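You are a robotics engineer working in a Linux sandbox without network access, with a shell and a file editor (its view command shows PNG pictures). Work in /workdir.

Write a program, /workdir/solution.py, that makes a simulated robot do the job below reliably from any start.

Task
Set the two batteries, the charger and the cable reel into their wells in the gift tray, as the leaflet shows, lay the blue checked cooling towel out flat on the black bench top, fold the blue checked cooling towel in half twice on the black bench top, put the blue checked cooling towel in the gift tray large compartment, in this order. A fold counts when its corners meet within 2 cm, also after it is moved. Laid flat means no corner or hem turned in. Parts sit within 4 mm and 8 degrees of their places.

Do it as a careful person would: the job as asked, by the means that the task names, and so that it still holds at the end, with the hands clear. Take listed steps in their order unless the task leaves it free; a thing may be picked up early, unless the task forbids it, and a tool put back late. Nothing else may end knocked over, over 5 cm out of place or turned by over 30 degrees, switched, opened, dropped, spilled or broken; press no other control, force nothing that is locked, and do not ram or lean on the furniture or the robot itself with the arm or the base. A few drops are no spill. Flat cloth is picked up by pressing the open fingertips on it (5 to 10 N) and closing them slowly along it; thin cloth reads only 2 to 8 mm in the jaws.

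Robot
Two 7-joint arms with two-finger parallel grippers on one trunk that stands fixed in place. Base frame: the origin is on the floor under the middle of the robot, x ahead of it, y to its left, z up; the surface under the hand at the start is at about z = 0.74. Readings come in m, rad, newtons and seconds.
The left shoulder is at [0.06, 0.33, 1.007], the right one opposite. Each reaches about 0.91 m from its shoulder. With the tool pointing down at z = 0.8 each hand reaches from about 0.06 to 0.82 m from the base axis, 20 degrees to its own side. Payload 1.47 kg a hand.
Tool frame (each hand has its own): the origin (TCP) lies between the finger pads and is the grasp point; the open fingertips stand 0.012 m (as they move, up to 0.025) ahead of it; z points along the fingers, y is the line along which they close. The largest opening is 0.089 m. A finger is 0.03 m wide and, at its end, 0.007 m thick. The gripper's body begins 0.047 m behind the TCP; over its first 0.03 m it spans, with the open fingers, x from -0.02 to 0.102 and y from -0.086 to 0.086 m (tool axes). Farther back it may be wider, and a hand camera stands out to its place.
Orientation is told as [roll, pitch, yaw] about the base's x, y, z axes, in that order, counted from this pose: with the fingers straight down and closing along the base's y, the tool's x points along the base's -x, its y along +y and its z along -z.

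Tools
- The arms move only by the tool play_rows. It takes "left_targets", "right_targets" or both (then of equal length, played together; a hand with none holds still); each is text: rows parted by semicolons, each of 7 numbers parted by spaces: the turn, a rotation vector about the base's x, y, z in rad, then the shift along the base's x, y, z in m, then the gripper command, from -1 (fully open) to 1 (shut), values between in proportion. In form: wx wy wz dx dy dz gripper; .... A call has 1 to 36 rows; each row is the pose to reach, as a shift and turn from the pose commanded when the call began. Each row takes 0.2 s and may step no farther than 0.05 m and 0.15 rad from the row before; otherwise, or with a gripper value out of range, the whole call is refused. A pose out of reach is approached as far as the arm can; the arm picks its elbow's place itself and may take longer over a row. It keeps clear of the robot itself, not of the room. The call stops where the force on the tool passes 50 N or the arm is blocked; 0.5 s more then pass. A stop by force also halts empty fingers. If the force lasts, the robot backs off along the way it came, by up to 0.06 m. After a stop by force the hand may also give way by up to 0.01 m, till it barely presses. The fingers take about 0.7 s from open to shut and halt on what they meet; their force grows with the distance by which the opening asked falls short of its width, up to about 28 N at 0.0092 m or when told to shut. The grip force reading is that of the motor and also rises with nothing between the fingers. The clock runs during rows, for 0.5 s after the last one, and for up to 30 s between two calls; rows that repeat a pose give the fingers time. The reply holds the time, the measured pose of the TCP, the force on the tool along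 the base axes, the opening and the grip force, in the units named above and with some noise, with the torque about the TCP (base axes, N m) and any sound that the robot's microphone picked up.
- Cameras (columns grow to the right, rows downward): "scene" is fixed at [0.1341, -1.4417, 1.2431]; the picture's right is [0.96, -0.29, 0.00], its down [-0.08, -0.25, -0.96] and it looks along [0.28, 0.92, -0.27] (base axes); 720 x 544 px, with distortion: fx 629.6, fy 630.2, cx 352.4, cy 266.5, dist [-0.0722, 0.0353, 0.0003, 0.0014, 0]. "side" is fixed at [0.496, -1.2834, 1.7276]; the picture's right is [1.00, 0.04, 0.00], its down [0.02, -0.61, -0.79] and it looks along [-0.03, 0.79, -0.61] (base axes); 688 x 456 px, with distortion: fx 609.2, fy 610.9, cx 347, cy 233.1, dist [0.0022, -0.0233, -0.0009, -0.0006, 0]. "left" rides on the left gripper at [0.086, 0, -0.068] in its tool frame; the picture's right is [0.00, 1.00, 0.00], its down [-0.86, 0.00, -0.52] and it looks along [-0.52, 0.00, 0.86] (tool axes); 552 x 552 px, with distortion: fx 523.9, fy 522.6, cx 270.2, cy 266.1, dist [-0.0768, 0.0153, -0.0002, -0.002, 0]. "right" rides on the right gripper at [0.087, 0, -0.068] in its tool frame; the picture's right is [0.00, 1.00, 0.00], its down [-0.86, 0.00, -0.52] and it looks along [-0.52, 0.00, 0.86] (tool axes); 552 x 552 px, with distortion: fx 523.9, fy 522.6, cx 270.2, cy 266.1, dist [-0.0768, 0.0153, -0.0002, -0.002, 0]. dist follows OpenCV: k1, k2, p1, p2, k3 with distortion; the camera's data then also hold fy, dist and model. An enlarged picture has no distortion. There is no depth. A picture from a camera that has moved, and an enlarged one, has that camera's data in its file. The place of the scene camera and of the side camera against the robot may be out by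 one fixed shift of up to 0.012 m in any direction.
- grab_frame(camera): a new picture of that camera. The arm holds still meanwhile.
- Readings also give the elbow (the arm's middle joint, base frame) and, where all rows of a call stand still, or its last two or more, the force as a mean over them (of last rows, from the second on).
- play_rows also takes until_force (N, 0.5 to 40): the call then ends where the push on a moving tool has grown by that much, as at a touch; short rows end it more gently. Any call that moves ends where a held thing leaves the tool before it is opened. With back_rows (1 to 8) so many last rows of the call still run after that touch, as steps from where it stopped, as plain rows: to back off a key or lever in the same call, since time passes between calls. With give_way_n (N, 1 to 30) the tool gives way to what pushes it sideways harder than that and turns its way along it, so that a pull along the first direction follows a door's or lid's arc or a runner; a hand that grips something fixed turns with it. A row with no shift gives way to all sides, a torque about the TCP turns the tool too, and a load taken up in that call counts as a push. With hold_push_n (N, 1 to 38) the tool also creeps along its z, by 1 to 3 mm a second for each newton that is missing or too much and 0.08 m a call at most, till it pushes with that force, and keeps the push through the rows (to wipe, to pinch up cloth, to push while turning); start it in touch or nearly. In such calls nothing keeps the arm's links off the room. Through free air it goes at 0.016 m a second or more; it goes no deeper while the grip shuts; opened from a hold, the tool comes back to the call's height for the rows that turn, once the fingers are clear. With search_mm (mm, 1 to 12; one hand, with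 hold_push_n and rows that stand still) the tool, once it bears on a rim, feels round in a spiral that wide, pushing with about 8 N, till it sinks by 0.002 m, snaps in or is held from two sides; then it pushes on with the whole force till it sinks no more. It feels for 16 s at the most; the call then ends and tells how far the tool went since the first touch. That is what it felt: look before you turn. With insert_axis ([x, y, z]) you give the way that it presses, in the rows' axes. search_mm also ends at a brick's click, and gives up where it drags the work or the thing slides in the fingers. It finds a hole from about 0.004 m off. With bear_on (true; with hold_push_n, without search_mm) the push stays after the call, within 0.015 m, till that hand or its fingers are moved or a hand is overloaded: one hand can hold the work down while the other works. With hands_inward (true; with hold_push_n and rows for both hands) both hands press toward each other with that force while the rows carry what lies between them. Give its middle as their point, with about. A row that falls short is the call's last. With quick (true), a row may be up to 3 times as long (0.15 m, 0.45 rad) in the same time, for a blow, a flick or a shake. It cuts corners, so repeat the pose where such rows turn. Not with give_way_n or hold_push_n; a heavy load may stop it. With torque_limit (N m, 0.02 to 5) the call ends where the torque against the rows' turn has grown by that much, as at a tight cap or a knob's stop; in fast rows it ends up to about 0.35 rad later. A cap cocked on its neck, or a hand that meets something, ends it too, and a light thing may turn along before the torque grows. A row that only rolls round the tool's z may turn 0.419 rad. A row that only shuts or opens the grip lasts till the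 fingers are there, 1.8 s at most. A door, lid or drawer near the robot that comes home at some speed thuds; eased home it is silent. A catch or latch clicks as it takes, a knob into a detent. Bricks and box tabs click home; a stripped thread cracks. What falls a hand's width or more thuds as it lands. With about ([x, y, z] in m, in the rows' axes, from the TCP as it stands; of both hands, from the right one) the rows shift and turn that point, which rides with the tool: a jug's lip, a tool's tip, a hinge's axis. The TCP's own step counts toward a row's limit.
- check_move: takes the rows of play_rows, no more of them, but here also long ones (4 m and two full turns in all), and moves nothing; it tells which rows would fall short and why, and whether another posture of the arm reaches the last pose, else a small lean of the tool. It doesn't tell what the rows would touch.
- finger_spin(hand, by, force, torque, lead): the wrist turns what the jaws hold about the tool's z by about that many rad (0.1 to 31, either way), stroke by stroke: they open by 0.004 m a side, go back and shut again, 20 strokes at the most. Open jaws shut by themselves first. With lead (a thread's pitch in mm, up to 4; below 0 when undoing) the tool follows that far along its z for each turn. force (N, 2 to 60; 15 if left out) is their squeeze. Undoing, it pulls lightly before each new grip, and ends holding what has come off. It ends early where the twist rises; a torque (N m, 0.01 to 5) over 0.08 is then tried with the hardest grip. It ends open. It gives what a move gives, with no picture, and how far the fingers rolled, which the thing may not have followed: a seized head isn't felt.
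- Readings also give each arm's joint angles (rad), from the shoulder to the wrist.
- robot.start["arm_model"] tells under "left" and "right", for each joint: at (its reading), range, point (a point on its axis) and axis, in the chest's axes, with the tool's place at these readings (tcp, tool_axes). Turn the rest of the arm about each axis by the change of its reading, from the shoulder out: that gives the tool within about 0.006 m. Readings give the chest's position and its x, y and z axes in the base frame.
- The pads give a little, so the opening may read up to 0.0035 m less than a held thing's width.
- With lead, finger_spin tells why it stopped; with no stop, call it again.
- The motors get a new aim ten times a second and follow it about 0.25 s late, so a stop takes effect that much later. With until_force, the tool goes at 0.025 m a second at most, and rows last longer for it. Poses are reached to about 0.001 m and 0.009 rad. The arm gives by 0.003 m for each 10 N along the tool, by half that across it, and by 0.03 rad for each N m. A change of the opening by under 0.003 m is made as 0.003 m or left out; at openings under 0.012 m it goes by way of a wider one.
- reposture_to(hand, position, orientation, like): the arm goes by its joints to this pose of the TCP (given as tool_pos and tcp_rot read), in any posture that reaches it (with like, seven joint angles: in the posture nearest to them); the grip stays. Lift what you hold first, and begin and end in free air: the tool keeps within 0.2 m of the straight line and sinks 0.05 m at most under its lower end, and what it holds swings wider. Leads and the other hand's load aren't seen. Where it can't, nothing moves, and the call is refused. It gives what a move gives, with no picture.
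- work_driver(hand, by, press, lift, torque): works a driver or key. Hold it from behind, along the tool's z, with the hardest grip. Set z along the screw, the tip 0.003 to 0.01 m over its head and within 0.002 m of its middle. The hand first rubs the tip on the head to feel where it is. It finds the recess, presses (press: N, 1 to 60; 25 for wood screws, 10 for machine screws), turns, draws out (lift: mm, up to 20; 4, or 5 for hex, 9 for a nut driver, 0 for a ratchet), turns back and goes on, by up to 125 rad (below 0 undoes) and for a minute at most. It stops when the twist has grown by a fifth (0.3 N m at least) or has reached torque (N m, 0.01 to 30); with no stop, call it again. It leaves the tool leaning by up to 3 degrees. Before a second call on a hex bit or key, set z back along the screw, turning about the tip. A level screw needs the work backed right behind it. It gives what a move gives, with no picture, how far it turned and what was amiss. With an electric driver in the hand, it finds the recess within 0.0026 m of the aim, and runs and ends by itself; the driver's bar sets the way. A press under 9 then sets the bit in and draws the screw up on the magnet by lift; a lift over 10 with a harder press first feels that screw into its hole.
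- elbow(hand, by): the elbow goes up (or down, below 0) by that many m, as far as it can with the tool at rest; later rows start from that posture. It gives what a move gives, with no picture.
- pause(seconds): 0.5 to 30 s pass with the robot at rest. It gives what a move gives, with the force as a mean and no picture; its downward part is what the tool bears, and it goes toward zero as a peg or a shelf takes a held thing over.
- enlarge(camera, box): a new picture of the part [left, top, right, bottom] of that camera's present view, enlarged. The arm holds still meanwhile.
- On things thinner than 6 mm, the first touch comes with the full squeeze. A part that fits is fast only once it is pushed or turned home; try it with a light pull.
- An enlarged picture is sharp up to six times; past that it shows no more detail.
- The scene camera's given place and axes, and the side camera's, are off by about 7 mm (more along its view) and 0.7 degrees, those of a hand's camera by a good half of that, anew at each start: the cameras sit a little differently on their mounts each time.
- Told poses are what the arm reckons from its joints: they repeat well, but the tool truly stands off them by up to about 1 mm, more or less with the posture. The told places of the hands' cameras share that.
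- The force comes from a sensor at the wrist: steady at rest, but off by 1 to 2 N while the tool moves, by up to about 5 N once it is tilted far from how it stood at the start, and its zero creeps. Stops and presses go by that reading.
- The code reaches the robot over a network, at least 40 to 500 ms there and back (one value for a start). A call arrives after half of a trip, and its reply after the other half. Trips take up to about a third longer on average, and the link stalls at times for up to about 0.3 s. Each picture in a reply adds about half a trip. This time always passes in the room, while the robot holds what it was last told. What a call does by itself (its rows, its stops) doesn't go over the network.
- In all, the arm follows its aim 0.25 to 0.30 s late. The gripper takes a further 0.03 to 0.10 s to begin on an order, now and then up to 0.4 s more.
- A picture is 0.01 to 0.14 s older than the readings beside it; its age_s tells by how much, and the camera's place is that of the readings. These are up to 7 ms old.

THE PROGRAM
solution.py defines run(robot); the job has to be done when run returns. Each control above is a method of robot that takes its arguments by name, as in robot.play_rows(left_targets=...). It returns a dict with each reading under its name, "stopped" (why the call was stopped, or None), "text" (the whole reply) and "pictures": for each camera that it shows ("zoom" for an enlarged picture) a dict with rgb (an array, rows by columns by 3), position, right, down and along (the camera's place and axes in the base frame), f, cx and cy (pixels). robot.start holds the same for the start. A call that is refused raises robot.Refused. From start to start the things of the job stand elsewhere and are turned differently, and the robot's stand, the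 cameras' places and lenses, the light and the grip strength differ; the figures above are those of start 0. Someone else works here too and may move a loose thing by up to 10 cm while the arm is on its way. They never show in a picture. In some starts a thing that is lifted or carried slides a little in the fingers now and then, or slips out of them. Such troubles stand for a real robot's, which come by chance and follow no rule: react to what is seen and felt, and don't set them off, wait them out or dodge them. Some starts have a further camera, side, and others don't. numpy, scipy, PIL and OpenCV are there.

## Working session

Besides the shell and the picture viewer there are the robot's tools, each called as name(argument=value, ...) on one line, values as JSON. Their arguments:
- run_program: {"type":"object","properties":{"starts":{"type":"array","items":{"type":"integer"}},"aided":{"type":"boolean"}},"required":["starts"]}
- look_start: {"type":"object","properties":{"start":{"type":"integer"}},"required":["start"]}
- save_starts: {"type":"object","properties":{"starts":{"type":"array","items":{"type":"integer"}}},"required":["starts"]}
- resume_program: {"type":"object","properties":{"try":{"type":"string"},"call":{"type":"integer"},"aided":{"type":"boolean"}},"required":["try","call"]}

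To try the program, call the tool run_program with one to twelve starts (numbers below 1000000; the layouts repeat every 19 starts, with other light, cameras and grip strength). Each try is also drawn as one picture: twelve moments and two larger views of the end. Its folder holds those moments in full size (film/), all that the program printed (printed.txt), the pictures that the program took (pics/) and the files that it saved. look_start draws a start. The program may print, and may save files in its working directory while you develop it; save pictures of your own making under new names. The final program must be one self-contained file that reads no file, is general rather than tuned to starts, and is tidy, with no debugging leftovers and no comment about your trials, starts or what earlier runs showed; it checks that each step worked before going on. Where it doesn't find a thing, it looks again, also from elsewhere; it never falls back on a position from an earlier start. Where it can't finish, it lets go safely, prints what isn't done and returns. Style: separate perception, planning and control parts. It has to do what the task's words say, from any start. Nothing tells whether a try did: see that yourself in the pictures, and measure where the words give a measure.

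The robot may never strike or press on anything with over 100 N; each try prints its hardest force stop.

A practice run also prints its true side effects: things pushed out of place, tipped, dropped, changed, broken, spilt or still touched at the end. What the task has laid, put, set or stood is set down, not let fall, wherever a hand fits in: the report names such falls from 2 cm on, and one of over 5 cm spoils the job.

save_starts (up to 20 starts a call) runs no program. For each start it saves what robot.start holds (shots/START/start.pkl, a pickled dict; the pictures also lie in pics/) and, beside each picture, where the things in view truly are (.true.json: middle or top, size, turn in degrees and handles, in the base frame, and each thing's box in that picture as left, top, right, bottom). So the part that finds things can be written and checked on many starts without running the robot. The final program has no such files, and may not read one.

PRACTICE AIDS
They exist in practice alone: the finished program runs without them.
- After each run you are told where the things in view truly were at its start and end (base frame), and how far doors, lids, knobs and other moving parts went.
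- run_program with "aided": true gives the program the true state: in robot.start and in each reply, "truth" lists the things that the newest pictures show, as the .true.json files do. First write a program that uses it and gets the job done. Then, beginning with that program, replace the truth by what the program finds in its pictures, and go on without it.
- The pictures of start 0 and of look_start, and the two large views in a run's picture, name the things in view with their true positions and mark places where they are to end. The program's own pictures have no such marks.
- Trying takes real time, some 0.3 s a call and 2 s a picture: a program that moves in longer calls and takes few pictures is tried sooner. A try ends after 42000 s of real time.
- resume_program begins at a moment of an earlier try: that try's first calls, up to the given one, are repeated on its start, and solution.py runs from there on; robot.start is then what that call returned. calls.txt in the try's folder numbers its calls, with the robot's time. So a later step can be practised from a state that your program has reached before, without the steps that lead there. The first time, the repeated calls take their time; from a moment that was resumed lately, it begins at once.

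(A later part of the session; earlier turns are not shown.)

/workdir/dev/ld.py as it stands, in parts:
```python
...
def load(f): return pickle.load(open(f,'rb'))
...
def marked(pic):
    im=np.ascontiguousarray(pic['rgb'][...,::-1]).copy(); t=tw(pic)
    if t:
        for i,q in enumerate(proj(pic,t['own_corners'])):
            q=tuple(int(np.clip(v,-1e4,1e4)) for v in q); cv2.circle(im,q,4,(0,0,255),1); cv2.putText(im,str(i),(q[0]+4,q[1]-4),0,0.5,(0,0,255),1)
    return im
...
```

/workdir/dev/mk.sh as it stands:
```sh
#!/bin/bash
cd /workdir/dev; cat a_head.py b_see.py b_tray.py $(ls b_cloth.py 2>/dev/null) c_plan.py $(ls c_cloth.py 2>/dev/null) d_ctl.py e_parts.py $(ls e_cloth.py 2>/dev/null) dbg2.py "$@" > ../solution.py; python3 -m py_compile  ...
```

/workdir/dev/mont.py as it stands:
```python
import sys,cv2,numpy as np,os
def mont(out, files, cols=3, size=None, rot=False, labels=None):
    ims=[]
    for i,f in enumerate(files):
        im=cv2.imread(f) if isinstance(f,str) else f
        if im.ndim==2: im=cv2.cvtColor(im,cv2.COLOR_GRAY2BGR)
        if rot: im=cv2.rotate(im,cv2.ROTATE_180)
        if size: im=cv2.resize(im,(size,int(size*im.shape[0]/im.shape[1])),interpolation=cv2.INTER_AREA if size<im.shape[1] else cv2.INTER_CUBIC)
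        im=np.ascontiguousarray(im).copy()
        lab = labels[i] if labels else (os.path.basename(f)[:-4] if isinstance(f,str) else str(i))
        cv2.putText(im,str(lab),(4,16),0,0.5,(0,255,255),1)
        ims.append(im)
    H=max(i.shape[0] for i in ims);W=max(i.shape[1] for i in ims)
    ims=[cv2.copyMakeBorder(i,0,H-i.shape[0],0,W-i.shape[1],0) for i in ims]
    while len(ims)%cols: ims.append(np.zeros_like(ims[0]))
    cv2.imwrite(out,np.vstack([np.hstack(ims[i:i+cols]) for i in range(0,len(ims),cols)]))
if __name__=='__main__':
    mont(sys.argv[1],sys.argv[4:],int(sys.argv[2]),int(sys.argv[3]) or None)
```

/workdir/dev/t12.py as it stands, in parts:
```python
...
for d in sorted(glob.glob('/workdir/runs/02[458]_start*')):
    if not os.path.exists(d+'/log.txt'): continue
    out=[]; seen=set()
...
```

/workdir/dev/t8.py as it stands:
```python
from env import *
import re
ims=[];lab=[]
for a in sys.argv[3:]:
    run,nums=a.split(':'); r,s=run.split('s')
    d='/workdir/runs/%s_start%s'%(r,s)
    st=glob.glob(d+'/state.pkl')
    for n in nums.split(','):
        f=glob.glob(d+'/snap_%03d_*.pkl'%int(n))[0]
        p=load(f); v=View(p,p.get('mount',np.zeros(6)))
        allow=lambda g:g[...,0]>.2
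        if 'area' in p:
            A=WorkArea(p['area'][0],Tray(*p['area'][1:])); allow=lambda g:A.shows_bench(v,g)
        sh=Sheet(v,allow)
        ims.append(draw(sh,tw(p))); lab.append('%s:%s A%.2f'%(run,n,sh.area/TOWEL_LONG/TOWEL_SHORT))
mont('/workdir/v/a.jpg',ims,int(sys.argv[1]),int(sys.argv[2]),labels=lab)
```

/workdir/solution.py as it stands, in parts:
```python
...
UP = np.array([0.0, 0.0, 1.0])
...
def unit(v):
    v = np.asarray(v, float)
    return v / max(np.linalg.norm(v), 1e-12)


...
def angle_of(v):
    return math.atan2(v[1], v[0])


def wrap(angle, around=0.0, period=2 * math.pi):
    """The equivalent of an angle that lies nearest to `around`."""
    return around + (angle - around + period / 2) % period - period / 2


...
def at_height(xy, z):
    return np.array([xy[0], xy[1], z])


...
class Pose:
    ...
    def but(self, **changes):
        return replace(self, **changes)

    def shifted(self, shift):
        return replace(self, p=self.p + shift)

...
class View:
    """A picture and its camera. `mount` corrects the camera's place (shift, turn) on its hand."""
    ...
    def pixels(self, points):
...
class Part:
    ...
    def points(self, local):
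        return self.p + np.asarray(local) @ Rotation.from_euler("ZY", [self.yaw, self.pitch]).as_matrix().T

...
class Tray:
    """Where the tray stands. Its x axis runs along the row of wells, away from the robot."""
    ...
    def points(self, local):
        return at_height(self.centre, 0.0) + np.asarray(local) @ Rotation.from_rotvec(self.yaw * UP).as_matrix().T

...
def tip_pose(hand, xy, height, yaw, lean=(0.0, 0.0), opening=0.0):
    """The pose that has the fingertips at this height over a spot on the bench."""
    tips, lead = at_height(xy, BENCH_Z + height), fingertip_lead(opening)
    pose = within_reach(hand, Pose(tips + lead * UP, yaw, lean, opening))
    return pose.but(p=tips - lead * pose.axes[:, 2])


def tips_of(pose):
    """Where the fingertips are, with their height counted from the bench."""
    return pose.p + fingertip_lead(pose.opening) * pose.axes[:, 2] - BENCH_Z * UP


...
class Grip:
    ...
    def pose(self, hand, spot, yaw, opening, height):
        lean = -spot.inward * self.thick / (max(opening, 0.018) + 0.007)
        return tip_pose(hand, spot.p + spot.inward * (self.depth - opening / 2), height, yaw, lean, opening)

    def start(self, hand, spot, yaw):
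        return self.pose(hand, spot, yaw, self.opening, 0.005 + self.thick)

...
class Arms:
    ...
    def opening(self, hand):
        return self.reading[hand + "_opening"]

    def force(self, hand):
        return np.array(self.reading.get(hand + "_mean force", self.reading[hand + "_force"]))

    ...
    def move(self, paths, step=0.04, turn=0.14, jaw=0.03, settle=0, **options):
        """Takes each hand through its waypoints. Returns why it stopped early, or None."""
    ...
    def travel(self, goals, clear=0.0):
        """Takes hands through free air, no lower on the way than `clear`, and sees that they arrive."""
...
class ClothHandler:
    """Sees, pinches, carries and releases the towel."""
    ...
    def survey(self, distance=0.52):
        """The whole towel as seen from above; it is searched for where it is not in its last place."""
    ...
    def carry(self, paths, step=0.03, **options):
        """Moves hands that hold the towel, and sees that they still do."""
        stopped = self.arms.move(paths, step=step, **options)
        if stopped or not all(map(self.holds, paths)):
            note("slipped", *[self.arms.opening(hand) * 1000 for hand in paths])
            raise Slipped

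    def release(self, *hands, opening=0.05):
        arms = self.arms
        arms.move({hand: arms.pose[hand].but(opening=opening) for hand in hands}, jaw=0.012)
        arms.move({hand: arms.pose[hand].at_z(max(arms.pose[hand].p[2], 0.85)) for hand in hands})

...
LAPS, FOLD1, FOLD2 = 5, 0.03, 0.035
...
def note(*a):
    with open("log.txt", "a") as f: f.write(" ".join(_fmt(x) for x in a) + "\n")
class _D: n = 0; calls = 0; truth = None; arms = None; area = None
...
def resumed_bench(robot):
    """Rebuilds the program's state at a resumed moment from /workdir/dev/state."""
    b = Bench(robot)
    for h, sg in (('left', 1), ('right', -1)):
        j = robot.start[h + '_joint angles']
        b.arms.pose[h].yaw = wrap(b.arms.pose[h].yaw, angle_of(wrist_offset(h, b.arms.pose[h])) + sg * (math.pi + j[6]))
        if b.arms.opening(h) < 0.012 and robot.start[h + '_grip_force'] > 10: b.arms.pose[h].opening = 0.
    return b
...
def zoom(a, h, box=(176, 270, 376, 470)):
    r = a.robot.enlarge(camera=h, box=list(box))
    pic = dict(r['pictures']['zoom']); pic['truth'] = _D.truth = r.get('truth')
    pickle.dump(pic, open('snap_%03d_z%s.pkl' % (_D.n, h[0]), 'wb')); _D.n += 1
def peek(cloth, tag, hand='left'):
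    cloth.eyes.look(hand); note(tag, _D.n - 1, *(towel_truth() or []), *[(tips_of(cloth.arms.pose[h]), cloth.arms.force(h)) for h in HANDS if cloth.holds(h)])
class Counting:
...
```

```bash
cd /workdir/dev; cat > raw.py <<'E'
from ld import *
ims=[];lab=[]
for a in sys.argv[3:]:
    run,nums=a.split(':'); r,s=run.split('s')
    for n in nums.split(','):
        p=load(glob.glob('/workdir/runs/%s_start%s/snap_%03d_*.pkl'%(r,s,int(n)))[0])
        ims.append(marked(p)); lab.append('%s:%s'%(run,n))
mont('/workdir/v/a.jpg',ims,int(sys.argv[1]),int(sys.argv[2]),labels=lab)
E
python3 raw.py 4 330 029s1:29,32,43,104 029s7:28,29,36,37 029s7:52,60 029s14:37,40; sed -n 75,225p b_see.py
```

```text
    return np.concatenate([corner * signs for signs in itertools.product((-1, 1), repeat=3)])


@dataclass(eq=False)
class Kind:
    """A kind of part, with points on its surface and the mix of red, green and blue that shows it up.

    Its x axis is its length and points to its marked end: a battery's plus pole, the charger's port."""
    name: str
    length: float
    width: float
    height: float
    hull: np.ndarray
    colour: tuple


BATTERY = Kind("battery", 0.065, 0.018, 0.018, rounded_cylinder(0.009, 0.065, 0.001)[:, ::-1], (-1, 0, 1))
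CHARGER = Kind("charger", 0.052, 0.036, 0.022, rounded_box((0.052, 0.036, 0.022), 0.003), (0.4, 0.4, 0.2))
REEL = Kind("cable reel", 0.046, 0.046, 0.018, rounded_cylinder(0.023, 0.018, 0.0003), (1, -1, 0))
COMPASS = np.array([heading(a) for a in np.linspace(0, 2 * math.pi, 40, endpoint=False)])

# How far a part may be from a guess: along, across, up (m), yaw and pitch (rad).
RESTING = np.array([0.05, 0.05, 1e-5, 1.0, 1e-4])
PROPPED = np.array([0.05, 0.05, 0.002, 1.0, 0.05])


@dataclass(eq=False)
class Part:
    """A part as seen. `outline` is its extent in the picture toward each point of the COMPASS."""
    kind: Kind
    p: np.ndarray
    yaw: float
    pitch: float = 0.0
    outline: np.ndarray = None
    misfit: float = 0.0

    def points(self, local):
        return self.p + np.asarray(local) @ Rotation.from_euler("ZY", [self.yaw, self.pitch]).as_matrix().T

    def gap_to(self, other):
        return np.linalg.norm((self.p - other.p)[:2])

    def nudged(self, along, across, up, yaw, pitch):
        shift = at_height(along * heading(self.yaw) + across * left_of(heading(self.yaw)), up)
        return replace(self, p=self.p + shift, yaw=self.yaw + yaw, pitch=self.pitch + pitch)

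    def outline_errors(self, view, swell):
        """How far, in pixels, the seen outline stands out from the expected one all around."""
        extents = view.slopes(self.points(self.kind.hull)) @ COMPASS.T
        seen, most = self.outline - swell / view.focal[0], extents.max(axis=0)
        if self.kind is CHARGER:  # a shaded side may be as dark as the bench
            least = extents[self.kind.hull[:, 2] > self.kind.height / 2 - 0.0031].max(axis=0)
            return (seen - np.clip(seen, least, most)) * view.focal[0]
        return (seen - most) * view.focal[0]


def coloured_patches(view, kind):
    """Outlines (pixels) of the patches that have the colour of this kind of part."""
    rgb = cv2.GaussianBlur(view.rgb, (0, 0), 0.7)
    signal = rgb @ np.float32(kind.colour)
    if kind is CHARGER:
        signal[np.ptp(rgb, axis=2) > 0.3 * rgb.max(axis=2)] = 0
        dark, light = np.percentile(signal, [35, 99.8])
        levels = [(signal > dark + share * (light - dark), 0.35) for share in (0.35, 0.55, 0.8)]
    else:
        least = (0.4 if kind is BATTERY else 0.12) * (rgb @ np.abs(np.float32(kind.colour)) + 40)
        levels = [(signal > least, 0.25)]
    for seeds, share in levels:
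        labels, _ = ndimage.label(cv2.morphologyEx(seeds.astype(np.uint8), cv2.MORPH_CLOSE, np.ones((5, 5))))
        for index, box in enumerate(ndimage.find_objects(labels), 1):
            if not 120 < (labels[box] == index).sum() < 60000:
                continue
            pad = 4 + (box[0].stop - box[0].start) // 3
            box = tuple(slice(max(s.start - pad, 0), s.stop + pad) for s in box)
            seed = labels[box] == index
            ground = np.percentile(signal[box][~seed], 60) if kind is CHARGER else 0.0
            level = ground + share * (np.median(signal[box][seed]) - ground)
            fine = cv2.resize(signal[box], None, fx=3, fy=3, interpolation=cv2.INTER_LINEAR) > level
            pieces, _ = ndimage.label(fine)
            own = np.isin(pieces, np.unique(pieces[1::3, 1::3][seed])) & fine
            if own.any():
                hull = cv2.convexHull(cv2.findNonZero(own.astype(np.uint8))).reshape(-1, 2)
                yield (hull - 1) / 3 + [box[1].start, box[0].start]


def fit_part(view, guess, pixels, freedom):
    """The pose near the guess in which a part best explains an outline; its misfit is in metres."""
    guess = replace(guess, outline=(view.slopes_at(pixels) @ COMPASS.T).max(axis=0))

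    def errors(v):
        return np.concatenate([guess.nudged(*v[:5] * freedom).outline_errors(view, v[5]), v[:5], [2 * v[5] - 1]])

    fit = least_squares(errors, [0, 0, 0, 0, 0, 0.5], loss="soft_l1", f_scale=0.7, x_scale="jac", max_nfev=40)
    part = guess.nudged(*fit.x[:5] * freedom)
    part.misfit = np.sqrt(np.mean(fit.fun[:-6] ** 2)) * np.linalg.norm(part.p - view.centre) / view.focal[0]
    return part


def find_parts(view, kind, tray, tolerance=0.0009):
    """The parts of a kind that lie wholly in view, on the bench or in the tray."""
    parts = []
    for pixels in coloured_patches(view, kind):
        z = BENCH_Z + kind.height / 2
        middle, sides, turn = cv2.minAreaRect(np.float32(view.on_level(pixels, z) * 1000))
        p, freedom = at_height(np.array(middle) / 1000, z), RESTING
        if not 0.7 < max(sides) / 1000 / kind.length < 1.6 or tray.in_leaflet_zone(p):
            continue
        if tray.covers(p):
            p, freedom = p + (TRAY_FLOOR - BENCH_Z) * UP, PROPPED
        yaw = math.radians(turn) + (math.pi / 2 if sides[0] < sides[1] else 0.0)
        fits = [fit_part(view, Part(kind, p, yaw + extra), pixels, freedom)
                for extra in ((0.0, math.pi / 2) if kind is CHARGER else (0.0,))]
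        parts.append(min(fits, key=lambda part: part.misfit))
    parts = sorted((p for p in parts if p.misfit < tolerance and view.shows(p.points(kind.hull)).all()),
                   key=lambda part: part.misfit)
    return [part for k, part in enumerate(parts) if all(part.gap_to(better) > 0.015 for better in parts[:k])]


def fit_mount(sightings):
    """A hand camera's mounting error from pictures of one resting part: (mount, misfits in pixels)."""
    first = sightings[0][1]

    def errors(v):
        rows = []
        for picture, seen in sightings:
            part = replace(seen, p=first.p + at_height(v[6:8] / 1000, 0.0), yaw=first.yaw + v[8] / 30)
            errors = part.outline_errors(View(picture, v[:6] * MOUNT_SPREAD), 0.0)
            rows.append(errors - np.clip(errors.mean(), v[9] - 0.4, v[9] + 0.4))
        return np.concatenate([*rows, v[:6], [1e-3 * v[8], 2 * (v[9] - 0.5)]])

    fit = least_squares(errors, np.zeros(10), loss="soft_l1", f_scale=1.0)
    misfits = fit.fun[:-8].reshape(len(sightings), -1)
    return fit.x[:6] * MOUNT_SPREAD, np.sqrt(np.mean(misfits ** 2, axis=1))


def pointed_right_way(view, part):
    """The part with its yaw toward its marked end, as told by the end that faces the camera."""
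    if part.kind is REEL:
        return part
    part = replace(part, yaw=wrap(part.yaw, angle_of(view.centre - part.p), math.pi))
    up, across = np.meshgrid(np.arange(-28, 21) * 0.00025, np.arange(-52, 53) * 0.00025, indexing="ij")
    face = view.sample(part.points(np.dstack([np.full(up.shape, part.kind.length / 2), across, up])))
    off_middle = np.abs(across[0])
    if part.kind is BATTERY:  # the bare metal disc is smaller at the plus pole
        face = face[16:, off_middle < 0.0076]
        blue = (face[..., 2] - face[..., 0]) / (face[..., 2] + face[..., 0] + 10)
        marked = np.percentile((blue < 0.5 * np.percentile(blue, 92)).sum(axis=1), 85) * 0.00025 < 0.0098
    else:  # the port is a dark slot
        light = face.mean(axis=2) + 2
        marked = np.min(light[:, off_middle < 0.004].mean(axis=1) / light[:, off_middle > 0.009].mean(axis=1)) < 0.6
    return part if marked else replace(part, yaw=part.yaw + math.pi)
```

View /workdir/v/a.jpg

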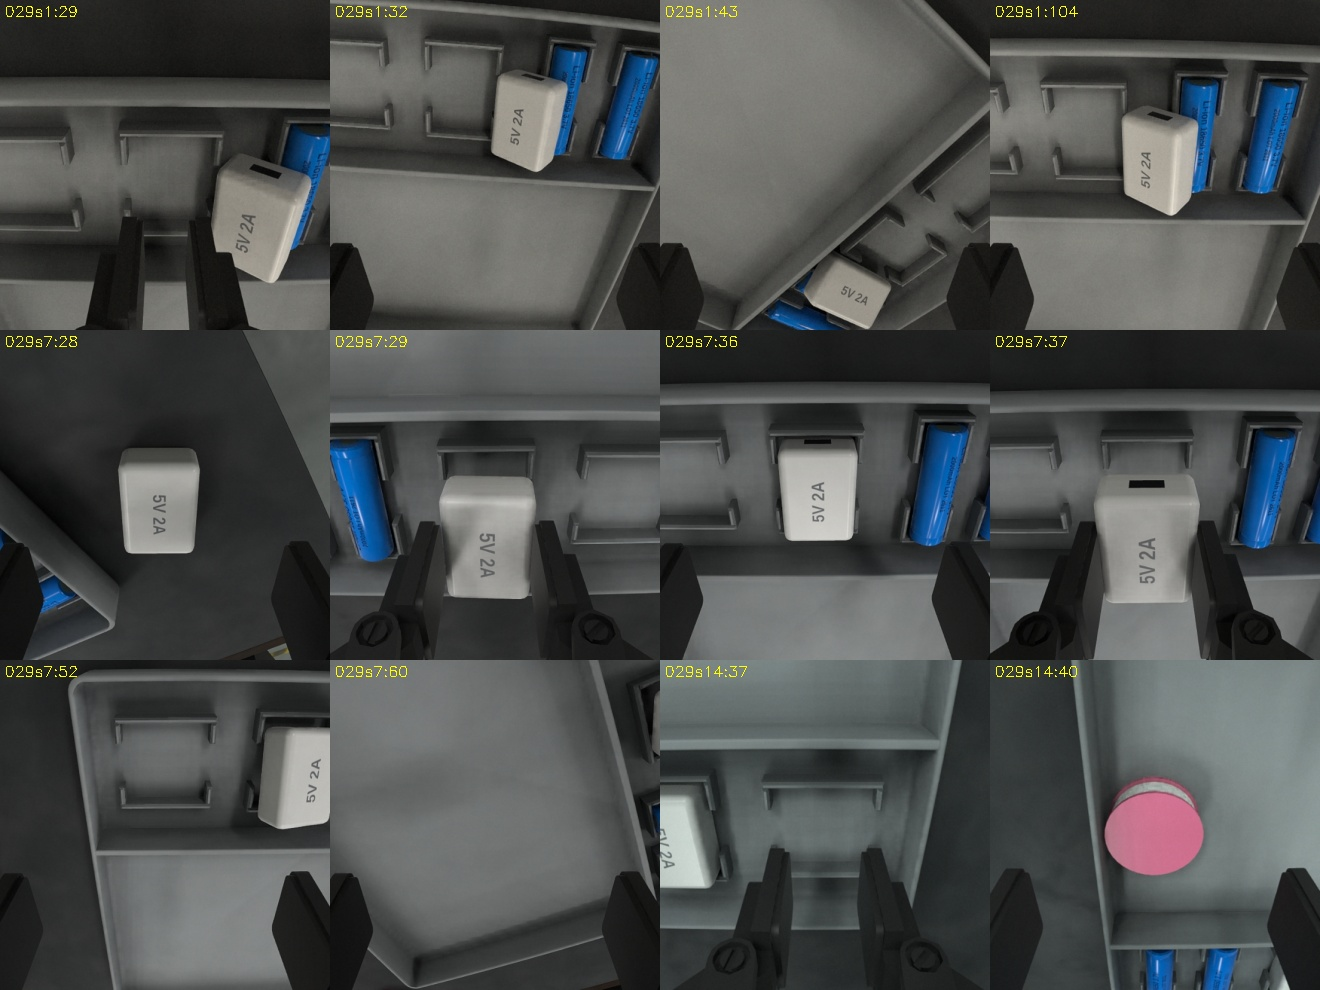

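```bash
cd /workdir/runs; grep -c "left the tool" 02[3-9]_start*/log.txt | tr '\n' ' ' | sed 's/_start/s/g; s/\/log.txt//g'; echo; for s in 0 3 12; do echo "=== $s"; sed -n '/^edge/,$p' 029_start$s/log.txt | grep -v "^  span\|^closed\|^hover" | sed 's/0\.\([0-9][0-9][0-9]\)/\1/g' | cut -c1-210; done
```

```text
023s0:0 023s10:1 023s2:0 023s5:0 023s6:1 023s8:0 024s1:0 024s11:0 024s4:0 024s7:0 025s0:2 025s1:4 025s12:0 025s3:0 026s0:0 027s0:0 028s0:1 028s11:0 028s18:0 028s3:1 029s0:0 029s1:1 029s11:0 029s12:0 029s14:1 029s18:0 029s3:0 029s7:2 
=== 0
edge 216 190
survey 36 call 131 292 None [[511,412,741],[466,367,741],[682,285,746],[694,401,741]] 300
first True
pinched 2.700
< trail snap 38 t 264 real 263 None
second 38 ((1.225 268) (1.115 399)) [[371,172,746],[498,033,0.76],[534,0.19,741],[417,433,762]] 420
pinched 3.600
< lay_triangle snap 40 t 300 real 413 None
second 40 ((1.378 358) (1.181 208)) [[365,016,741],[0.55,-082,0.76],[386,178,0.76],[516,343,753]] 430
pinched 2.000
on top (1.736 194)
< lay_out snap 42 t 352 real 593 True
survey 42 call 186 988 ([288. 394. 297. 391.] 5 (6 3 10 0)) [[531,009,756],[0.25,-0.01,741],[249,381,752],[531,376,752]] 970
< stroke snap 43 t 369 real 605 None
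< stroke snap 43 t 378 real 614 None
survey 43 call 195 990 ([287. 395. 297. 391.] 5 (6 4 1 0)) [[531,009,756],[249,-0.01,741],[249,381,752],[0.54,384,749]] 970
== fold_lengthwise
pinched 2.700 2.000
SHORT left [265 361 776] 3.919 [-071  0.07 ] [285 361 802] 3.927 [-074  071] (-588 -668 586 3.096 712 688 115)
SHORT right [262 009 776] -796 [-071 -071] [273 009 0.79 ] -796 [-066 -067] (745 072 264 2.583 -101 398 -1.248)
over 46 [[269,013,785],[249,-009,741],[253,381,752],[288,361,787]] 490 ([287 359 038] [ 0.6 -0.7  0.3]) ([274 011 026] [ 1.1  0.8 -0.1])
survey 47 call 211 503 ([145. 403. 147. 395.] 4 (3 2 1 4)) [[242,-003,743],[249,-009,741],[249,382,743],[259,375,754]] 500
== fold_across
pinched 6.800
over 49 [[242,-005,744],[249,-009,741],[247,017,762],[276,008,784]] 260 ([0.3   022 0.02 ] [ 0.2 -0.4  0.2])
survey 50 call 226 245 ([112. 193. 156. 207.] 47 (4 0 7 5)) [[242,-005,742],[249,-009,741],[248,011,752],[274,-012,743]] 260
== put_in_tray
pinched 7.600
lifted 54 [[251,0.0,755],[256,-005,749],[249,017,774],[273,018,772]] 230 ([296 0.02  022] [ 1.2  0.8 -0.3])
laid 55 [[375,-175,751],[372,-178,747],[388,-176,779],[385,-198,773]] 230 ([ 392 -222  025] [1.3 0.7 0.2])
packed 56 [ 0.46 -0.29] [[375,-172,746],[372,-174,745],[369,-179,761],[356,-197,746]] 240
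=== 3
edge 266 291
survey 34 call 130 287 ([219. 130. 279. 161.] 60 (12 16 25 25)) [[529,506,741],[492,0.44,741],[719,453,742],[753,472,741]] 290
first True
pinched 2.400
< trail snap 36 t 279 real 269 None
second 36 ((1.256 464)) [[327,189,741],[448,071,741],[492,292,741],[466,535,0.76]] 650
pinched 2.000
< lay_triangle snap 38 t 321 real 392 None
second 38 ((1.408 379) (1.337 242)) [[336,178,741],[578,025,741],[385,318,742],[565,0.48,751]] 600
pinched 2.400
on top (2.848 465)
< lay_out snap 40 t 369 real 553 True
survey 40 call 185 1.000 ([289. 394. 298. 396.] 3 (8 2 8 1)) [[584,104,755],[305,093,0.75],[288,483,742],[574,475,751]] 980
< stroke snap 41 t 387 real 566 None
< stroke snap 41 t 396 real 575 None
survey 41 call 194 1.002 ([290. 393. 298. 397.] 3 (4 2 1 1)) [[584,104,755],[0.3,088,748],[288,483,742],[582,483,0.75]] 980
== fold_lengthwise
pinched 2.400 2.000
over 44 [[312,107,769],[0.3,0.09,749],[294,483,742],[309,0.46,762]] 490 ([309 459 013] [-0.1 -0.4  0.1]) ([316 105 013] [-0.3  1.4  2.3])
survey 45 call 210 506 ([143. 401. 151. 398.] 11 (0 1 0 9)) [[289,0.09,745],[298,088,746],[294,483,742],[294,466,752]] 500
== fold_across
pinched 3.200
over 47 [[286,092,745],[299,089,748],[319,114,772],[313,111,782]] 250 ([349 117 021] [1.  0.8 0.6])
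survey 48 call 225 253 ([142. 197. 152. 199.] 4 (3 0 3 5)) [[285,093,743],[298,088,746],[327,096,751],[318,084,752]] 250
== put_in_tray
pinched 8.400
lifted 52 [[287,106,765],[301,113,764],[319,119,775],[318,117,787]] 220 ([343 118 0.02 ] [ 0.   0.1 -0.1])
laid 53 [[432,-061,764],[433,-078,756],[439,-104,781],[428,-093,787]] 220 ([ 442 -122  024] [ 0.  -0.1  0.1])
packed 54 [ 0.51  -188] [[429,-058,745],[428,-075,747],[0.42,-106,758],[404,-094,753]] 240
=== 12
edge 316 191
survey 35 call 129 304 ([200. 172. 284. 144.] 59 (5 16 21 19)) [[604,367,741],[526,345,741],[735,192,741],[791,271,741]] 300
first True
pinched 4.000
< trail snap 37 t 248 real 254 None
second 37 ((1.345 410)) [[514,434,754],[471,247,755],[473,027,742],[0.56,177,741]] 430
pinched 2.000
< lay_triangle snap 39 t 289 real 406 None
second 39 ((1.218 252) (1.084 302) (380 406)) [[614,353,746],[0.39,241,741],[623,-055,0.76],[421,128,752]] 570
pinched 2.000
< lay_triangle snap 41 t 332 real 588 None
second 41 ((1.357 252) (895 304)) [[613,358,746],[396,234,741],[625,-075,752],[0.44,116,753]] 580
pinched 2.400
< lay_triangle snap 43 t 376 real 740 None
survey 43 call 209 578 None [[619,378,742],[399,234,741],[625,-072,757],[445,119,753]] 580
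first True
pinched 2.400
< trail snap 45 t 425 real 850 None
second 45 ((1.377 463)) [[574,294,745],[517,434,757],[449,179,741],[559,-026,741]] 730
pinched 2.000
< lay_triangle snap 47 t 458 real 957 None
second 47 ((1.236 372) (991 230)) [[444,0.22,0.75],[617,374,0.75],[0.39,079,755],[628,-073,741]] 590
pinched 2.000
on top (2.838 302)
< lay_out snap 49 t 499 real 1084 True
survey 49 call 262 996 ([295. 394. 294. 393.] 3 (8 5 12 4)) [[348,375,751],[628,0.37,754],[643,-001,741],[363,-006,0.75]] 980
< stroke snap 50 t 516 real 1096 None
< stroke snap 50 t 525 real 1105 None
survey 50 call 271 1.004 ([294. 394. 297. 393.] 4 (4 5 1 4)) [[348,375,751],[639,385,754],[643,-001,741],[359,-011,749]] 990
== fold_lengthwise
pinched 2.000 2.000
over 53 [[356,374,747],[364,0.36,769],[373,008,751],[362,-011,749]] 480 ([365 358 012] [-0.4  0.1  0. ]) ([374 007 012] [0.8 0.5 2. ])
survey 54 call 287 483 ([140. 390. 146. 393.] 6 (10 0 4 5)) [[355,375,747],[0.35,371,745],[369,008,765],[362,-011,749]] 490
== fold_across
pinched 3.600
over 56 [[0.38,031,775],[379,026,781],[363,0.01,764],[362,-011,749]] 250 ([405 0.02  0.02 ] [-0.2  0.6  0.6])
survey 57 call 302 252 ([141. 195. 151. 207.] 2 (11 0 4 6)) [[373,009,763],[363,-004,771],[356,007,761],[362,-011,749]] 250
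== put_in_tray
pinched 6.800
lifted 61 [[373,021,0.78],[363,002,782],[346,015,766],[0.36,-005,749]] 230 ([399 016 022] [0.5 0.  0.3])
laid 62 [[487,-195,0.78],[474,-187,775],[484,-171,0.76],[623,-297,0.75]] 240 ([ 493 -222  024] [ 0.6 -0.3  0.3])
packed 63 [ 561 -0.29 ] [[482,-194,761],[466,-178,0.76],[477,-172,758],[623,-296,0.75]] 260
```

```bash
cd /workdir/runs; for s in 11 18; do echo "=== $s"; sed -n '/^edge/,$p' 029_start$s/log.txt | grep -v "^  span\|^closed\|^hover" | sed 's/0\.\([0-9][0-9][0-9]\)/\1/g' | cut -c1-210; done; grep -h "^closed" 029_start{0,3}/log.txt; cd ../dev; python3 t8.py 5 270 029s0:43,47,50 029s3:45,48 029s12:39,41,54,57 029s11:38,40,42,44,46,48
```

```text
=== 11
edge 316 190
survey 33 call 126 327 ([237. 165. 259. 161.] 59 (13 27 6 20)) [[564,0.42,741],[512,369,741],[723,357,741],[0.75,0.43,741]] 320
first True
pinched 2.000
< trail snap 35 t 241 real 246 None
second 35 ((1.350 465)) [[478,0.15,741],[0.49,-0.03,741],[0.55,0.26,741],[515,433,758]] 660
pinched 2.500
< lay_triangle snap 37 t 274 real 350 None
second 37 ((1.412 377) (1.396 246)) [[0.39,074,741],[629,-081,741],[428,217,743],[616,375,0.75]] 580
pinched 2.000
on top (2.821 321)
< lay_out snap 39 t 319 real 509 True
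survey 39 call 179 1.000 ([285. 394. 301. 399.] 7 (5 13 10 1)) [[607,019,754],[354,-012,756],[337,378,743],[623,373,751]] 980
< stroke snap 40 t 334 real 526 None
< stroke snap 40 t 343 real 533 None
survey 40 call 188 984 ([279. 394. 297. 398.] 2 (4 4 10 2)) [[0.64,-021,755],[389,-046,756],[0.36,0.34,743],[644,338,751]] 970
pinched 000 2.000
slipped 000 2.000
survey 43 call 207 279 None [[488,0.13,748],[641,171,767],[404,135,745],[446,289,0.75]] 280
first True
pinched 000
slipped 000
survey 45 call 224 278 None [[488,0.13,747],[639,168,766],[405,135,743],[446,289,0.75]] 280
first True
pinched 2.000
< trail snap 47 t 460 real 765 None
second 47 ((1.178 281) (982 280) (936 388)) [[533,069,741],[426,169,742],[448,402,741],[578,186,741]] 400
pinched 8.400
< lay_triangle snap 49 t 493 real 875 None
second 49 ((313 359)) [[632,-027,748],[495,091,0.75],[574,403,763],[378,218,741]] 610
pinched 6.400
< lay_triangle snap 51 t 529 real 1014 None
second 51 ((623 382)) [[617,-033,742],[484,089,0.75],[576,395,767],[374,0.22,741]] 650
pinched 3.600
< lay_triangle snap 53 t 571 real 1151 None
END Unfinished('the towel does not lie flat')
survey 53 call 300 660 None [[613,-028,741],[472,106,755],[0.58,412,741],[378,221,741]] 650
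=== 18
edge 314 030
survey 31 call 127 317 ([233. 155. 287. 152.] 25 (7 22 14 31)) [[497,253,741],[434,0.2,741],[674,188,741],[699,255,741]] 310
first True
pinched 000
slipped 000
survey 33 call 144 318 ([234. 157. 282. 150.] 28 (7 21 9 30)) [[497,253,741],[434,0.2,741],[674,188,741],[698,264,741]] 320
first True
pinched 2.200
< trail snap 35 t 338 real 308 None
second 35 ((1.333 472)) [[481,067,741],[486,-096,741],[564,236,741],[514,373,759]] 700
pinched 2.500
< lay_triangle snap 37 t 380 real 430 None
second 37 ((1.420 248) (739 378)) [[415,-0.03,741],[0.62,-181,741],[426,115,742],[615,273,751]] 580
pinched 2.900
< lay_triangle snap 39 t 427 real 594 None
second 39 ((1.385 379) (1.321 248)) [[0.39,-033,741],[624,-0.18,741],[435,0.1,742],[614,0.27,751]] 590
pinched 2.500
on top (2.872 363)
< lay_out snap 41 t 478 real 739 True
survey 41 call 218 1.005 ([291. 396. 297. 398.] 3 (9 4 8 1)) [[629,-158,758],[357,-164,0.76],[336,0.22,743],[621,215,751]] 990
< stroke snap 42 t 494 real 753 None
< stroke snap 42 t 504 real 761 None
survey 42 call 227 1.007 ([293. 394. 294. 399.] 2 (0 2 2 1)) [[627,-168,754],[339,-181,752],[331,213,743],[625,215,0.75]] 1.000
== fold_lengthwise
pinched 2.200 2.200
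over 45 [[353,-164,767],[343,-182,752],[335,211,743],[355,196,766]] 500 ([352 191 011] [-0.2  0.2  0.3]) ([ 357 -165  013] [0.6 1.  1.4])
survey 46 call 244 504 ([145. 397. 148. 396.] 3 (0 0 1 0)) [[338,-176,756],[342,-183,0.75],[335,212,741],[338,205,743]] 510
== fold_across
pinched 2.500
over 48 [[336,-177,751],[342,-184,749],[358,-143,774],[349,-143,767]] 260 ([ 391 -152  019] [-0.3  0.5  0.2])
survey 49 call 259 254 ([145. 198. 149. 200.] 3 (4 0 2 0)) [[335,-177,749],[342,-185,747],[357,-172,752],[0.35,-172,765]] 260
== put_in_tray
pinched 8.600
lifted 53 [[334,-157,768],[343,-171,0.75],[355,-151,774],[352,-143,785]] 240 ([ 388 -153  024] [-0.2  0.6 -0.6])
laid 54 [[483,-369,763],[0.65,-344,754],[489,-393,774],[492,-386,786]] 230 ([ 489 -424  024] [ 1.  -0.1 -0.2])
packed 55 [ 558 -491] [[479,-366,745],[0.65,-344,753],[476,-391,751],[472,-382,765]] 240
closed (10.400 [ 2.3 -0.1  5.6])
closed (6.000 [2.6 0.9 7.4])
closed (10.000 [ 0.  -1.1  7.9])
closed (9.200 [ 1.7 -0.6  5.1]) (9.600 [2.6 0.4 5.8])
closed (13.600 [-0.1  3.   6.2])
closed (15.600 [ 0.8 -2.8  7.8])
closed (10.000 [ 1.4 -0.7  6.5])
closed (8.800 [-1.6 -1.3  7.5])
closed (10.000 [-1.1 -1.8  7.6])
closed (8.800 [1.1 0.8 5.3]) (9.600 [ 1.4 -1.1  7. ])
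closed (13.200 [-2.9  6.5  8.7])
closed (15.600 [-0.2 -2.3  7.4])
```

View /workdir/v/a.jpg

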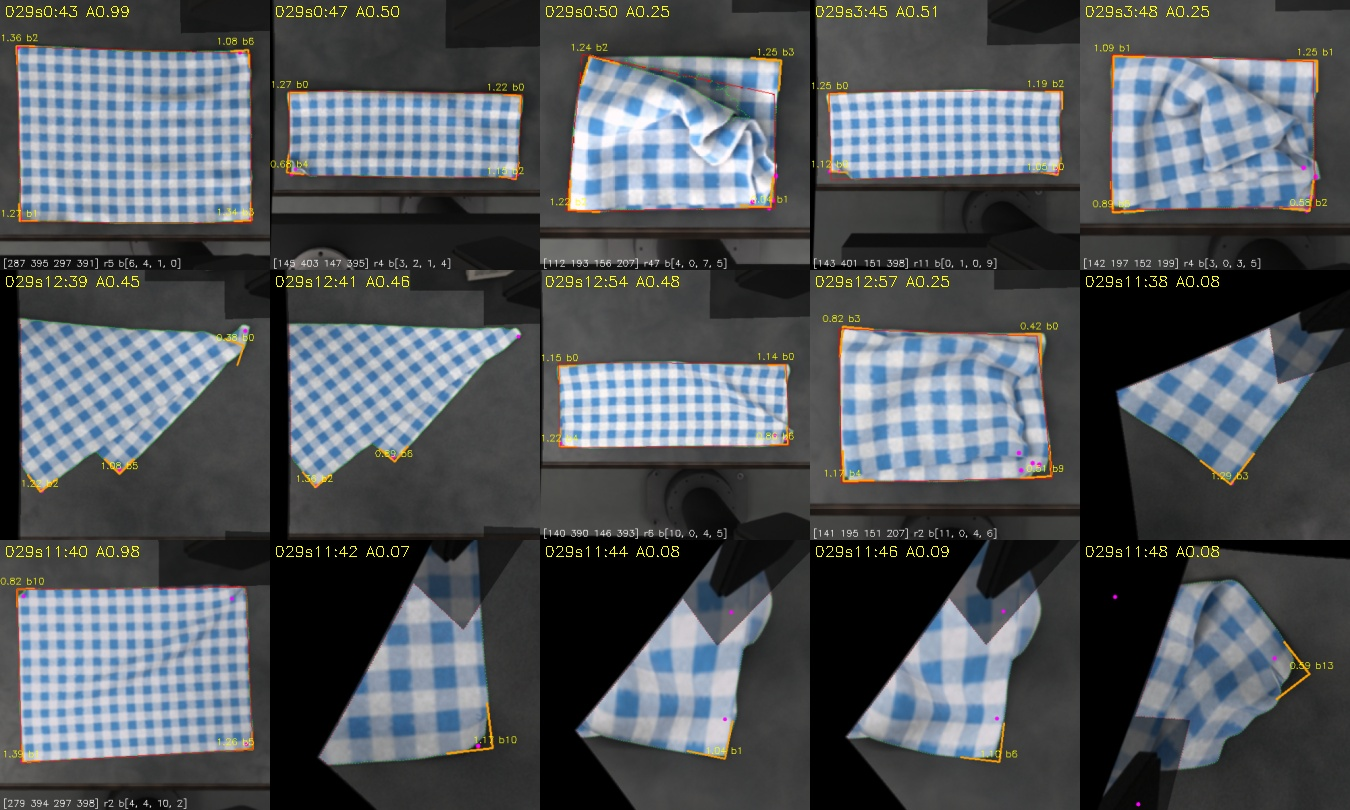

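```bash
cd /workdir/dev; python3 raw.py 4 330 029s0:49 029s3:47 029s18:48,49 029s3:52,54 029s18:53,55; cat ../runs/029_start18/calls.txt | sed -n '243,262p' | cut -c1-110
```

```text
243 558.5 s play_rows
244 559.0 s grab_frame
245 563.8 s play_rows
246 564.2 s grab_frame
247 566.6 s play_rows
248 568.3 s play_rows
249 570.6 s play_rows
250 571.7 s play_rows
251 573.7 s play_rows
252 575.1 s play_rows
253 580.3 s play_rows
254 580.8 s grab_frame
255 583.6 s play_rows
256 584.9 s play_rows
257 586.6 s play_rows
258 590.5 s play_rows
259 591.0 s grab_frame
260 596.0 s play_rows
261 598.4 s play_rows
262 598.8 s grab_frame
```

View /workdir/v/a.jpg

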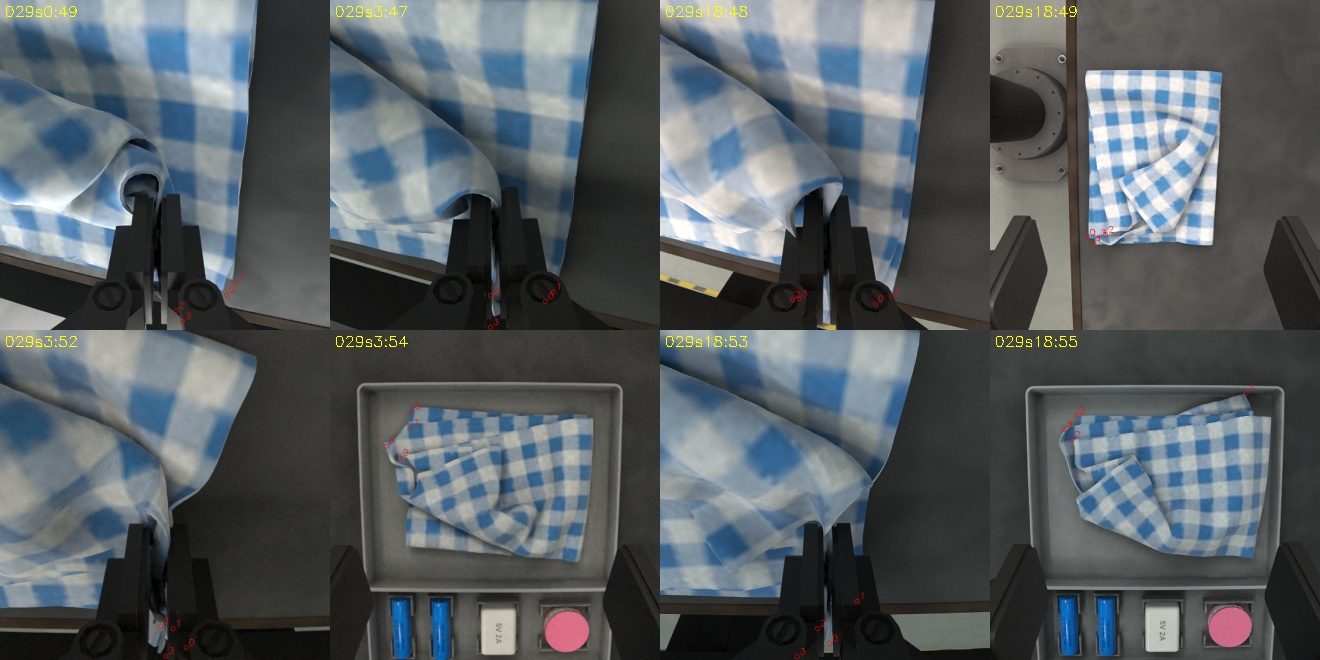

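```bash
cd /workdir/dev
cat > mkr.py <<'E'
"""python3 mkr.py x6.py  -> solution.py with the states of all runs embedded (keyed by tray place + run)"""
import sys,glob,pickle,subprocess,numpy as np
st={}
for a in sys.argv[2:]:
    run,call=a.split(':'); r,s=run.split('s'); d='/workdir/runs/%s_start%s/'%(r,s)
    t=[float(l.split()[1]) for l in open(d+'calls.txt') if l.split()[0]==call][0]
    c,y,m,e=pickle.load(open(d+'state.pkl','rb'))
    st[t]=(run,c.tolist(),float(y),{k:v.tolist() for k,v in m.items()},float(e),int(call))
open('_st.py','w').write('STATES = %r\n'%st+'''
def resume(robot):
    name, c, y, m, e, call = STATES[min(STATES, key=lambda t: abs(t - robot.start['clock']))]
    b = resumed_bench(Counting(robot)); b.tray = Tray(np.array(c), y); b.eyes.mount = {k: np.array(v) for k, v in m.items()}
    b.find_edge = lambda: e; _D.calls = call
    pickle.dump((b.tray.centre, b.tray.yaw, b.eyes.mount, e), open('state.pkl', 'wb'))
    c = ClothHandler(b); _D.area = c.area; note(name)
    return name, c
def scene(c, p, half=45, cam='scene'):
    pic = c.arms.robot.grab_frame(camera=cam)['pictures'][cam]; u, v = View(pic).pixels(p)
    r = c.arms.robot.enlarge(camera=cam, box=[int(u - half), int(v - half), int(u + half), int(v + half)])
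    pic = dict(r['pictures']['zoom']); pic['truth'] = _D.truth = r.get('truth')
    pickle.dump(pic, open('snap_%03d_zs.pkl' % _D.n, 'wb')); _D.n += 1
''')
subprocess.run(['./mk.sh','_st.py',sys.argv[1]])
E
cat > x6.py <<'E'
def middle_pinch(c, hand, xy, yaw, w, push, thick):
    a = c.arms
    a.travel({hand: tip_pose(hand, xy, 0.04, yaw, opening=w)}, clear=0.86)
    a.move({hand: tip_pose(hand, xy, 0.006 + thick, yaw, opening=w)}, step=0.02)
    a.move({hand: a.pose[hand]}, settle=2, hold_push_n=push)
    h = tips_of(a.pose[hand])[2]; note('touch', h * 1000, a.force(hand))
    a.move({hand: [tip_pose(hand, xy, h, yaw, opening=o) for o in np.linspace(w, 0.014, 8)[1:]]}, hold_push_n=push)
    zoom(a, hand, (126, 230, 426, 530)); note('closed', a.opening(hand) * 1000, a.force(hand))
    a.move({hand: a.pose[hand].shifted(0.002 * UP)}); a.move({hand: a.pose[hand].but(opening=0.0)})
    note('pinched', a.opening(hand) * 1000)
def run(robot):
    name, c = resume(robot); a = c.arms
    c.last_seen = c.area.centre - [0.07, 0]
    shape = c.survey(0.45).shape
    nr, fr, fl, nl = shape.points
    xy = shape.points.mean(axis=0); way = unit(nr + fr - nl - fl); yaw = wrap(angle_of(way) + math.pi / 2, math.pi, math.pi)
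    middle_pinch(c, 'left', xy, yaw, 0.06, 10, 0.003)
    c.carry({'left': tip_pose('left', xy, 0.06, yaw)}, step=0.02); peek(c, 'up'); scene(c, at_height(xy, 0.8), 55)
    c.carry({'left': tip_pose('left', xy, 0.175, yaw)}, step=0.02); scene(c, at_height(xy, 0.83), 55)
    c.carry({'left': [tip_pose('left', xy + way * d, h, yaw, way * l) for d, h, l in ((0.05, 0.16, 0), (0.13, 0.09, 0.2), (0.19, 0.03, 0.4), (0.2, 0.014, 0.4))]}, step=0.02)
    peek(c, 'laid')
    c.release('left', opening=0.04)
    c.last_seen = xy + way * 0.11
    c.survey(0.35)
E
python3 mkr.py x6.py 029s0:210 029s3:209 029s12:286 029s18:243; for a in 0:210 3:209 12:286 18:243; do sed -n "${a#*:},$((${a#*:}+1))p" ../runs/029_start${a%:*}/calls.txt; done
```

```text
210 423.6 s play_rows
211 423.8 s grab_frame
209 449.2 s play_rows
210 449.5 s grab_frame
286 572.7 s play_rows
287 572.9 s grab_frame
243 558.5 s play_rows
244 559.0 s grab_frame
```

resume_program(try="029_start3", call=209, aided=true)

```text
start 3: the program ran to its end; ended at 488 s after 24 calls; force stops 0; side effects: none; picture: runs/030_start3/film.png
truly, at the start (base frame, m): gift battery middle [0.286, -0.175, 0.749], turned 32.0 degrees; gift battery middle [0.322, -0.037, 0.749], turned 176.0 degrees; charger middle [0.314, -0.354, 0.751], turned 91.0 degrees; cable reel middle [0.31, 0.077, 0.749], turned -21.0 degrees; blue checked cooling towel middle [0.591, 0.446, 0.757], its own corners [[0.529, 0.506, 0.741], [0.492, 0.44, 0.741], [0.719, 0.453, 0.742], [0.753, 0.472, 0.741]], 29% lying open; black bench top top [0.62, 0.13, 0.74], turned 90.0 degrees; gift tray large compartment top [0.51, -0.141, 0.744], turned -90.0 degrees; gift tray middle [0.51, -0.19, 0.755], turned -90.0 degrees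; leaflet middle [0.849, -0.127, 0.873], turned -93.0 degrees
truly, at the end (base frame, m): gift battery middle [0.458, -0.289, 0.754], turned 0.0 degrees; gift battery middle [0.416, -0.288, 0.754], turned 0.0 degrees; charger middle [0.519, -0.288, 0.755], turned -90.0 degrees; cable reel middle [0.59, -0.289, 0.753], turned -55.0 degrees; blue checked cooling towel middle [0.362, 0.189, 0.751], its own corners [[0.299, 0.232, 0.741], [0.352, 0.143, 0.741], [0.392, 0.344, 0.742], [0.302, 0.252, 0.764]], 30% lying open; black bench top top [0.62, 0.13, 0.74], turned 90.0 degrees; gift tray large compartment top [0.51, -0.14, 0.744], turned -90.0 degrees; gift tray middle [0.51, -0.189, 0.755], turned -90.0 degrees
```

resume_program(try="029_start18", call=243, aided=true)

```text
start 18: the program ran to its end; ended at 603 s after 24 calls; force stops 0; side effects: none; picture: runs/031_start18/film.png
truly, at the start (base frame, m): gift battery middle [0.581, -0.198, 0.749], turned -75.0 degrees; gift battery middle [0.354, -0.401, 0.749], turned 2.0 degrees; charger middle [0.384, -0.48, 0.751], turned 60.0 degrees; cable reel middle [0.451, -0.26, 0.749], turned 124.0 degrees; blue checked cooling towel middle [0.544, 0.193, 0.755], its own corners [[0.497, 0.253, 0.741], [0.434, 0.2, 0.741], [0.674, 0.188, 0.741], [0.699, 0.255, 0.741]], 31% lying open; black bench top top [0.67, -0.17, 0.74], turned 90.0 degrees; gift tray large compartment top [0.56, -0.441, 0.744], turned -90.0 degrees; gift tray middle [0.56, -0.49, 0.755], turned -90.0 degrees
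truly, at the end (base frame, m): gift battery middle [0.465, -0.589, 0.754], turned 0.0 degrees; gift battery middle [0.506, -0.589, 0.754], turned 0.0 degrees; charger middle [0.566, -0.59, 0.755], turned -90.0 degrees; cable reel middle [0.639, -0.589, 0.753], turned 124.0 degrees; blue checked cooling towel middle [0.407, -0.083, 0.752], its own corners [[0.338, -0.028, 0.741], [0.4, -0.137, 0.741], [0.434, 0.081, 0.741], [0.335, -0.021, 0.746]], 26% lying open; black bench top top [0.67, -0.17, 0.74], turned 90.0 degrees; gift tray large compartment top [0.559, -0.441, 0.744], turned -90.0 degrees; gift tray middle [0.559, -0.49, 0.755], turned -90.0 degrees
```

```bash
cd /workdir/dev; cat > lg.sh <<'E'
#!/bin/bash
# lg.sh GLOB [exclude-regex]
for d in /workdir/runs/$1; do echo "== $(basename $d)"; (grep -q '^edge' $d/log.txt && sed -n '/^edge/,$p' $d/log.txt || cat $d/log.txt) | grep -v "${2:-^  span\|^hover}" | sed 's/0\.\([0-9][0-9][0-9]\)/\1/g' | cut -c1-200; done
E
chmod +x lg.sh; ./lg.sh '03[01]_*'; python3 ld.py 4 300 '/workdir/runs/03[01]_*/snap_00[1-6]*'
```

```text
== 030_start3
029s3
survey 0 call 212 505 ([143. 401. 151. 398.] 11 (1 2 0 9)) [[289,0.09,745],[298,088,746],[294,483,742],[294,466,752]] 500
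touch 1.777 [-2.28  0.54  9.6 ]
closed 13.600 [ 1.1 -0.4  5.3]
pinched 2.000
up 2 [[282,0.12,741],[0.3,094,748],[297,483,742],[289,427,752]] 440 ([359 281 059] [-0.4  0.8 -0.4])
laid 5 [[299,232,741],[352,143,741],[391,344,742],[302,251,764]] 290 ([365 082 013] [1.6 1.1 0.2])
survey 6 call 233 294 None [[299,232,741],[352,143,741],[392,344,742],[302,252,764]] 300
== 031_start18
029s18
survey 0 call 246 504 ([145. 398. 148. 396.] 4 (0 0 1 0)) [[338,-176,756],[342,-183,0.75],[335,212,741],[338,205,743]] 510
touch 2.376 [-2.32  0.86  4.77]
closed 14.000 [-0.1  0.4  9. ]
pinched 2.500
up 2 [[0.32,-135,741],[343,-182,752],[337,0.21,742],[0.33,163,741]] 450 ([407 012 057] [-0.5  0.1  0.1])
laid 5 [[338,-028,741],[0.4,-137,741],[434,0.08,741],[335,-022,746]] 250 ([ 407 -0.19   014] [-0.6  0.   0.6])
survey 6 call 267 266 None [[338,-028,741],[0.4,-137,741],[434,081,741],[335,-021,746]] 260
```

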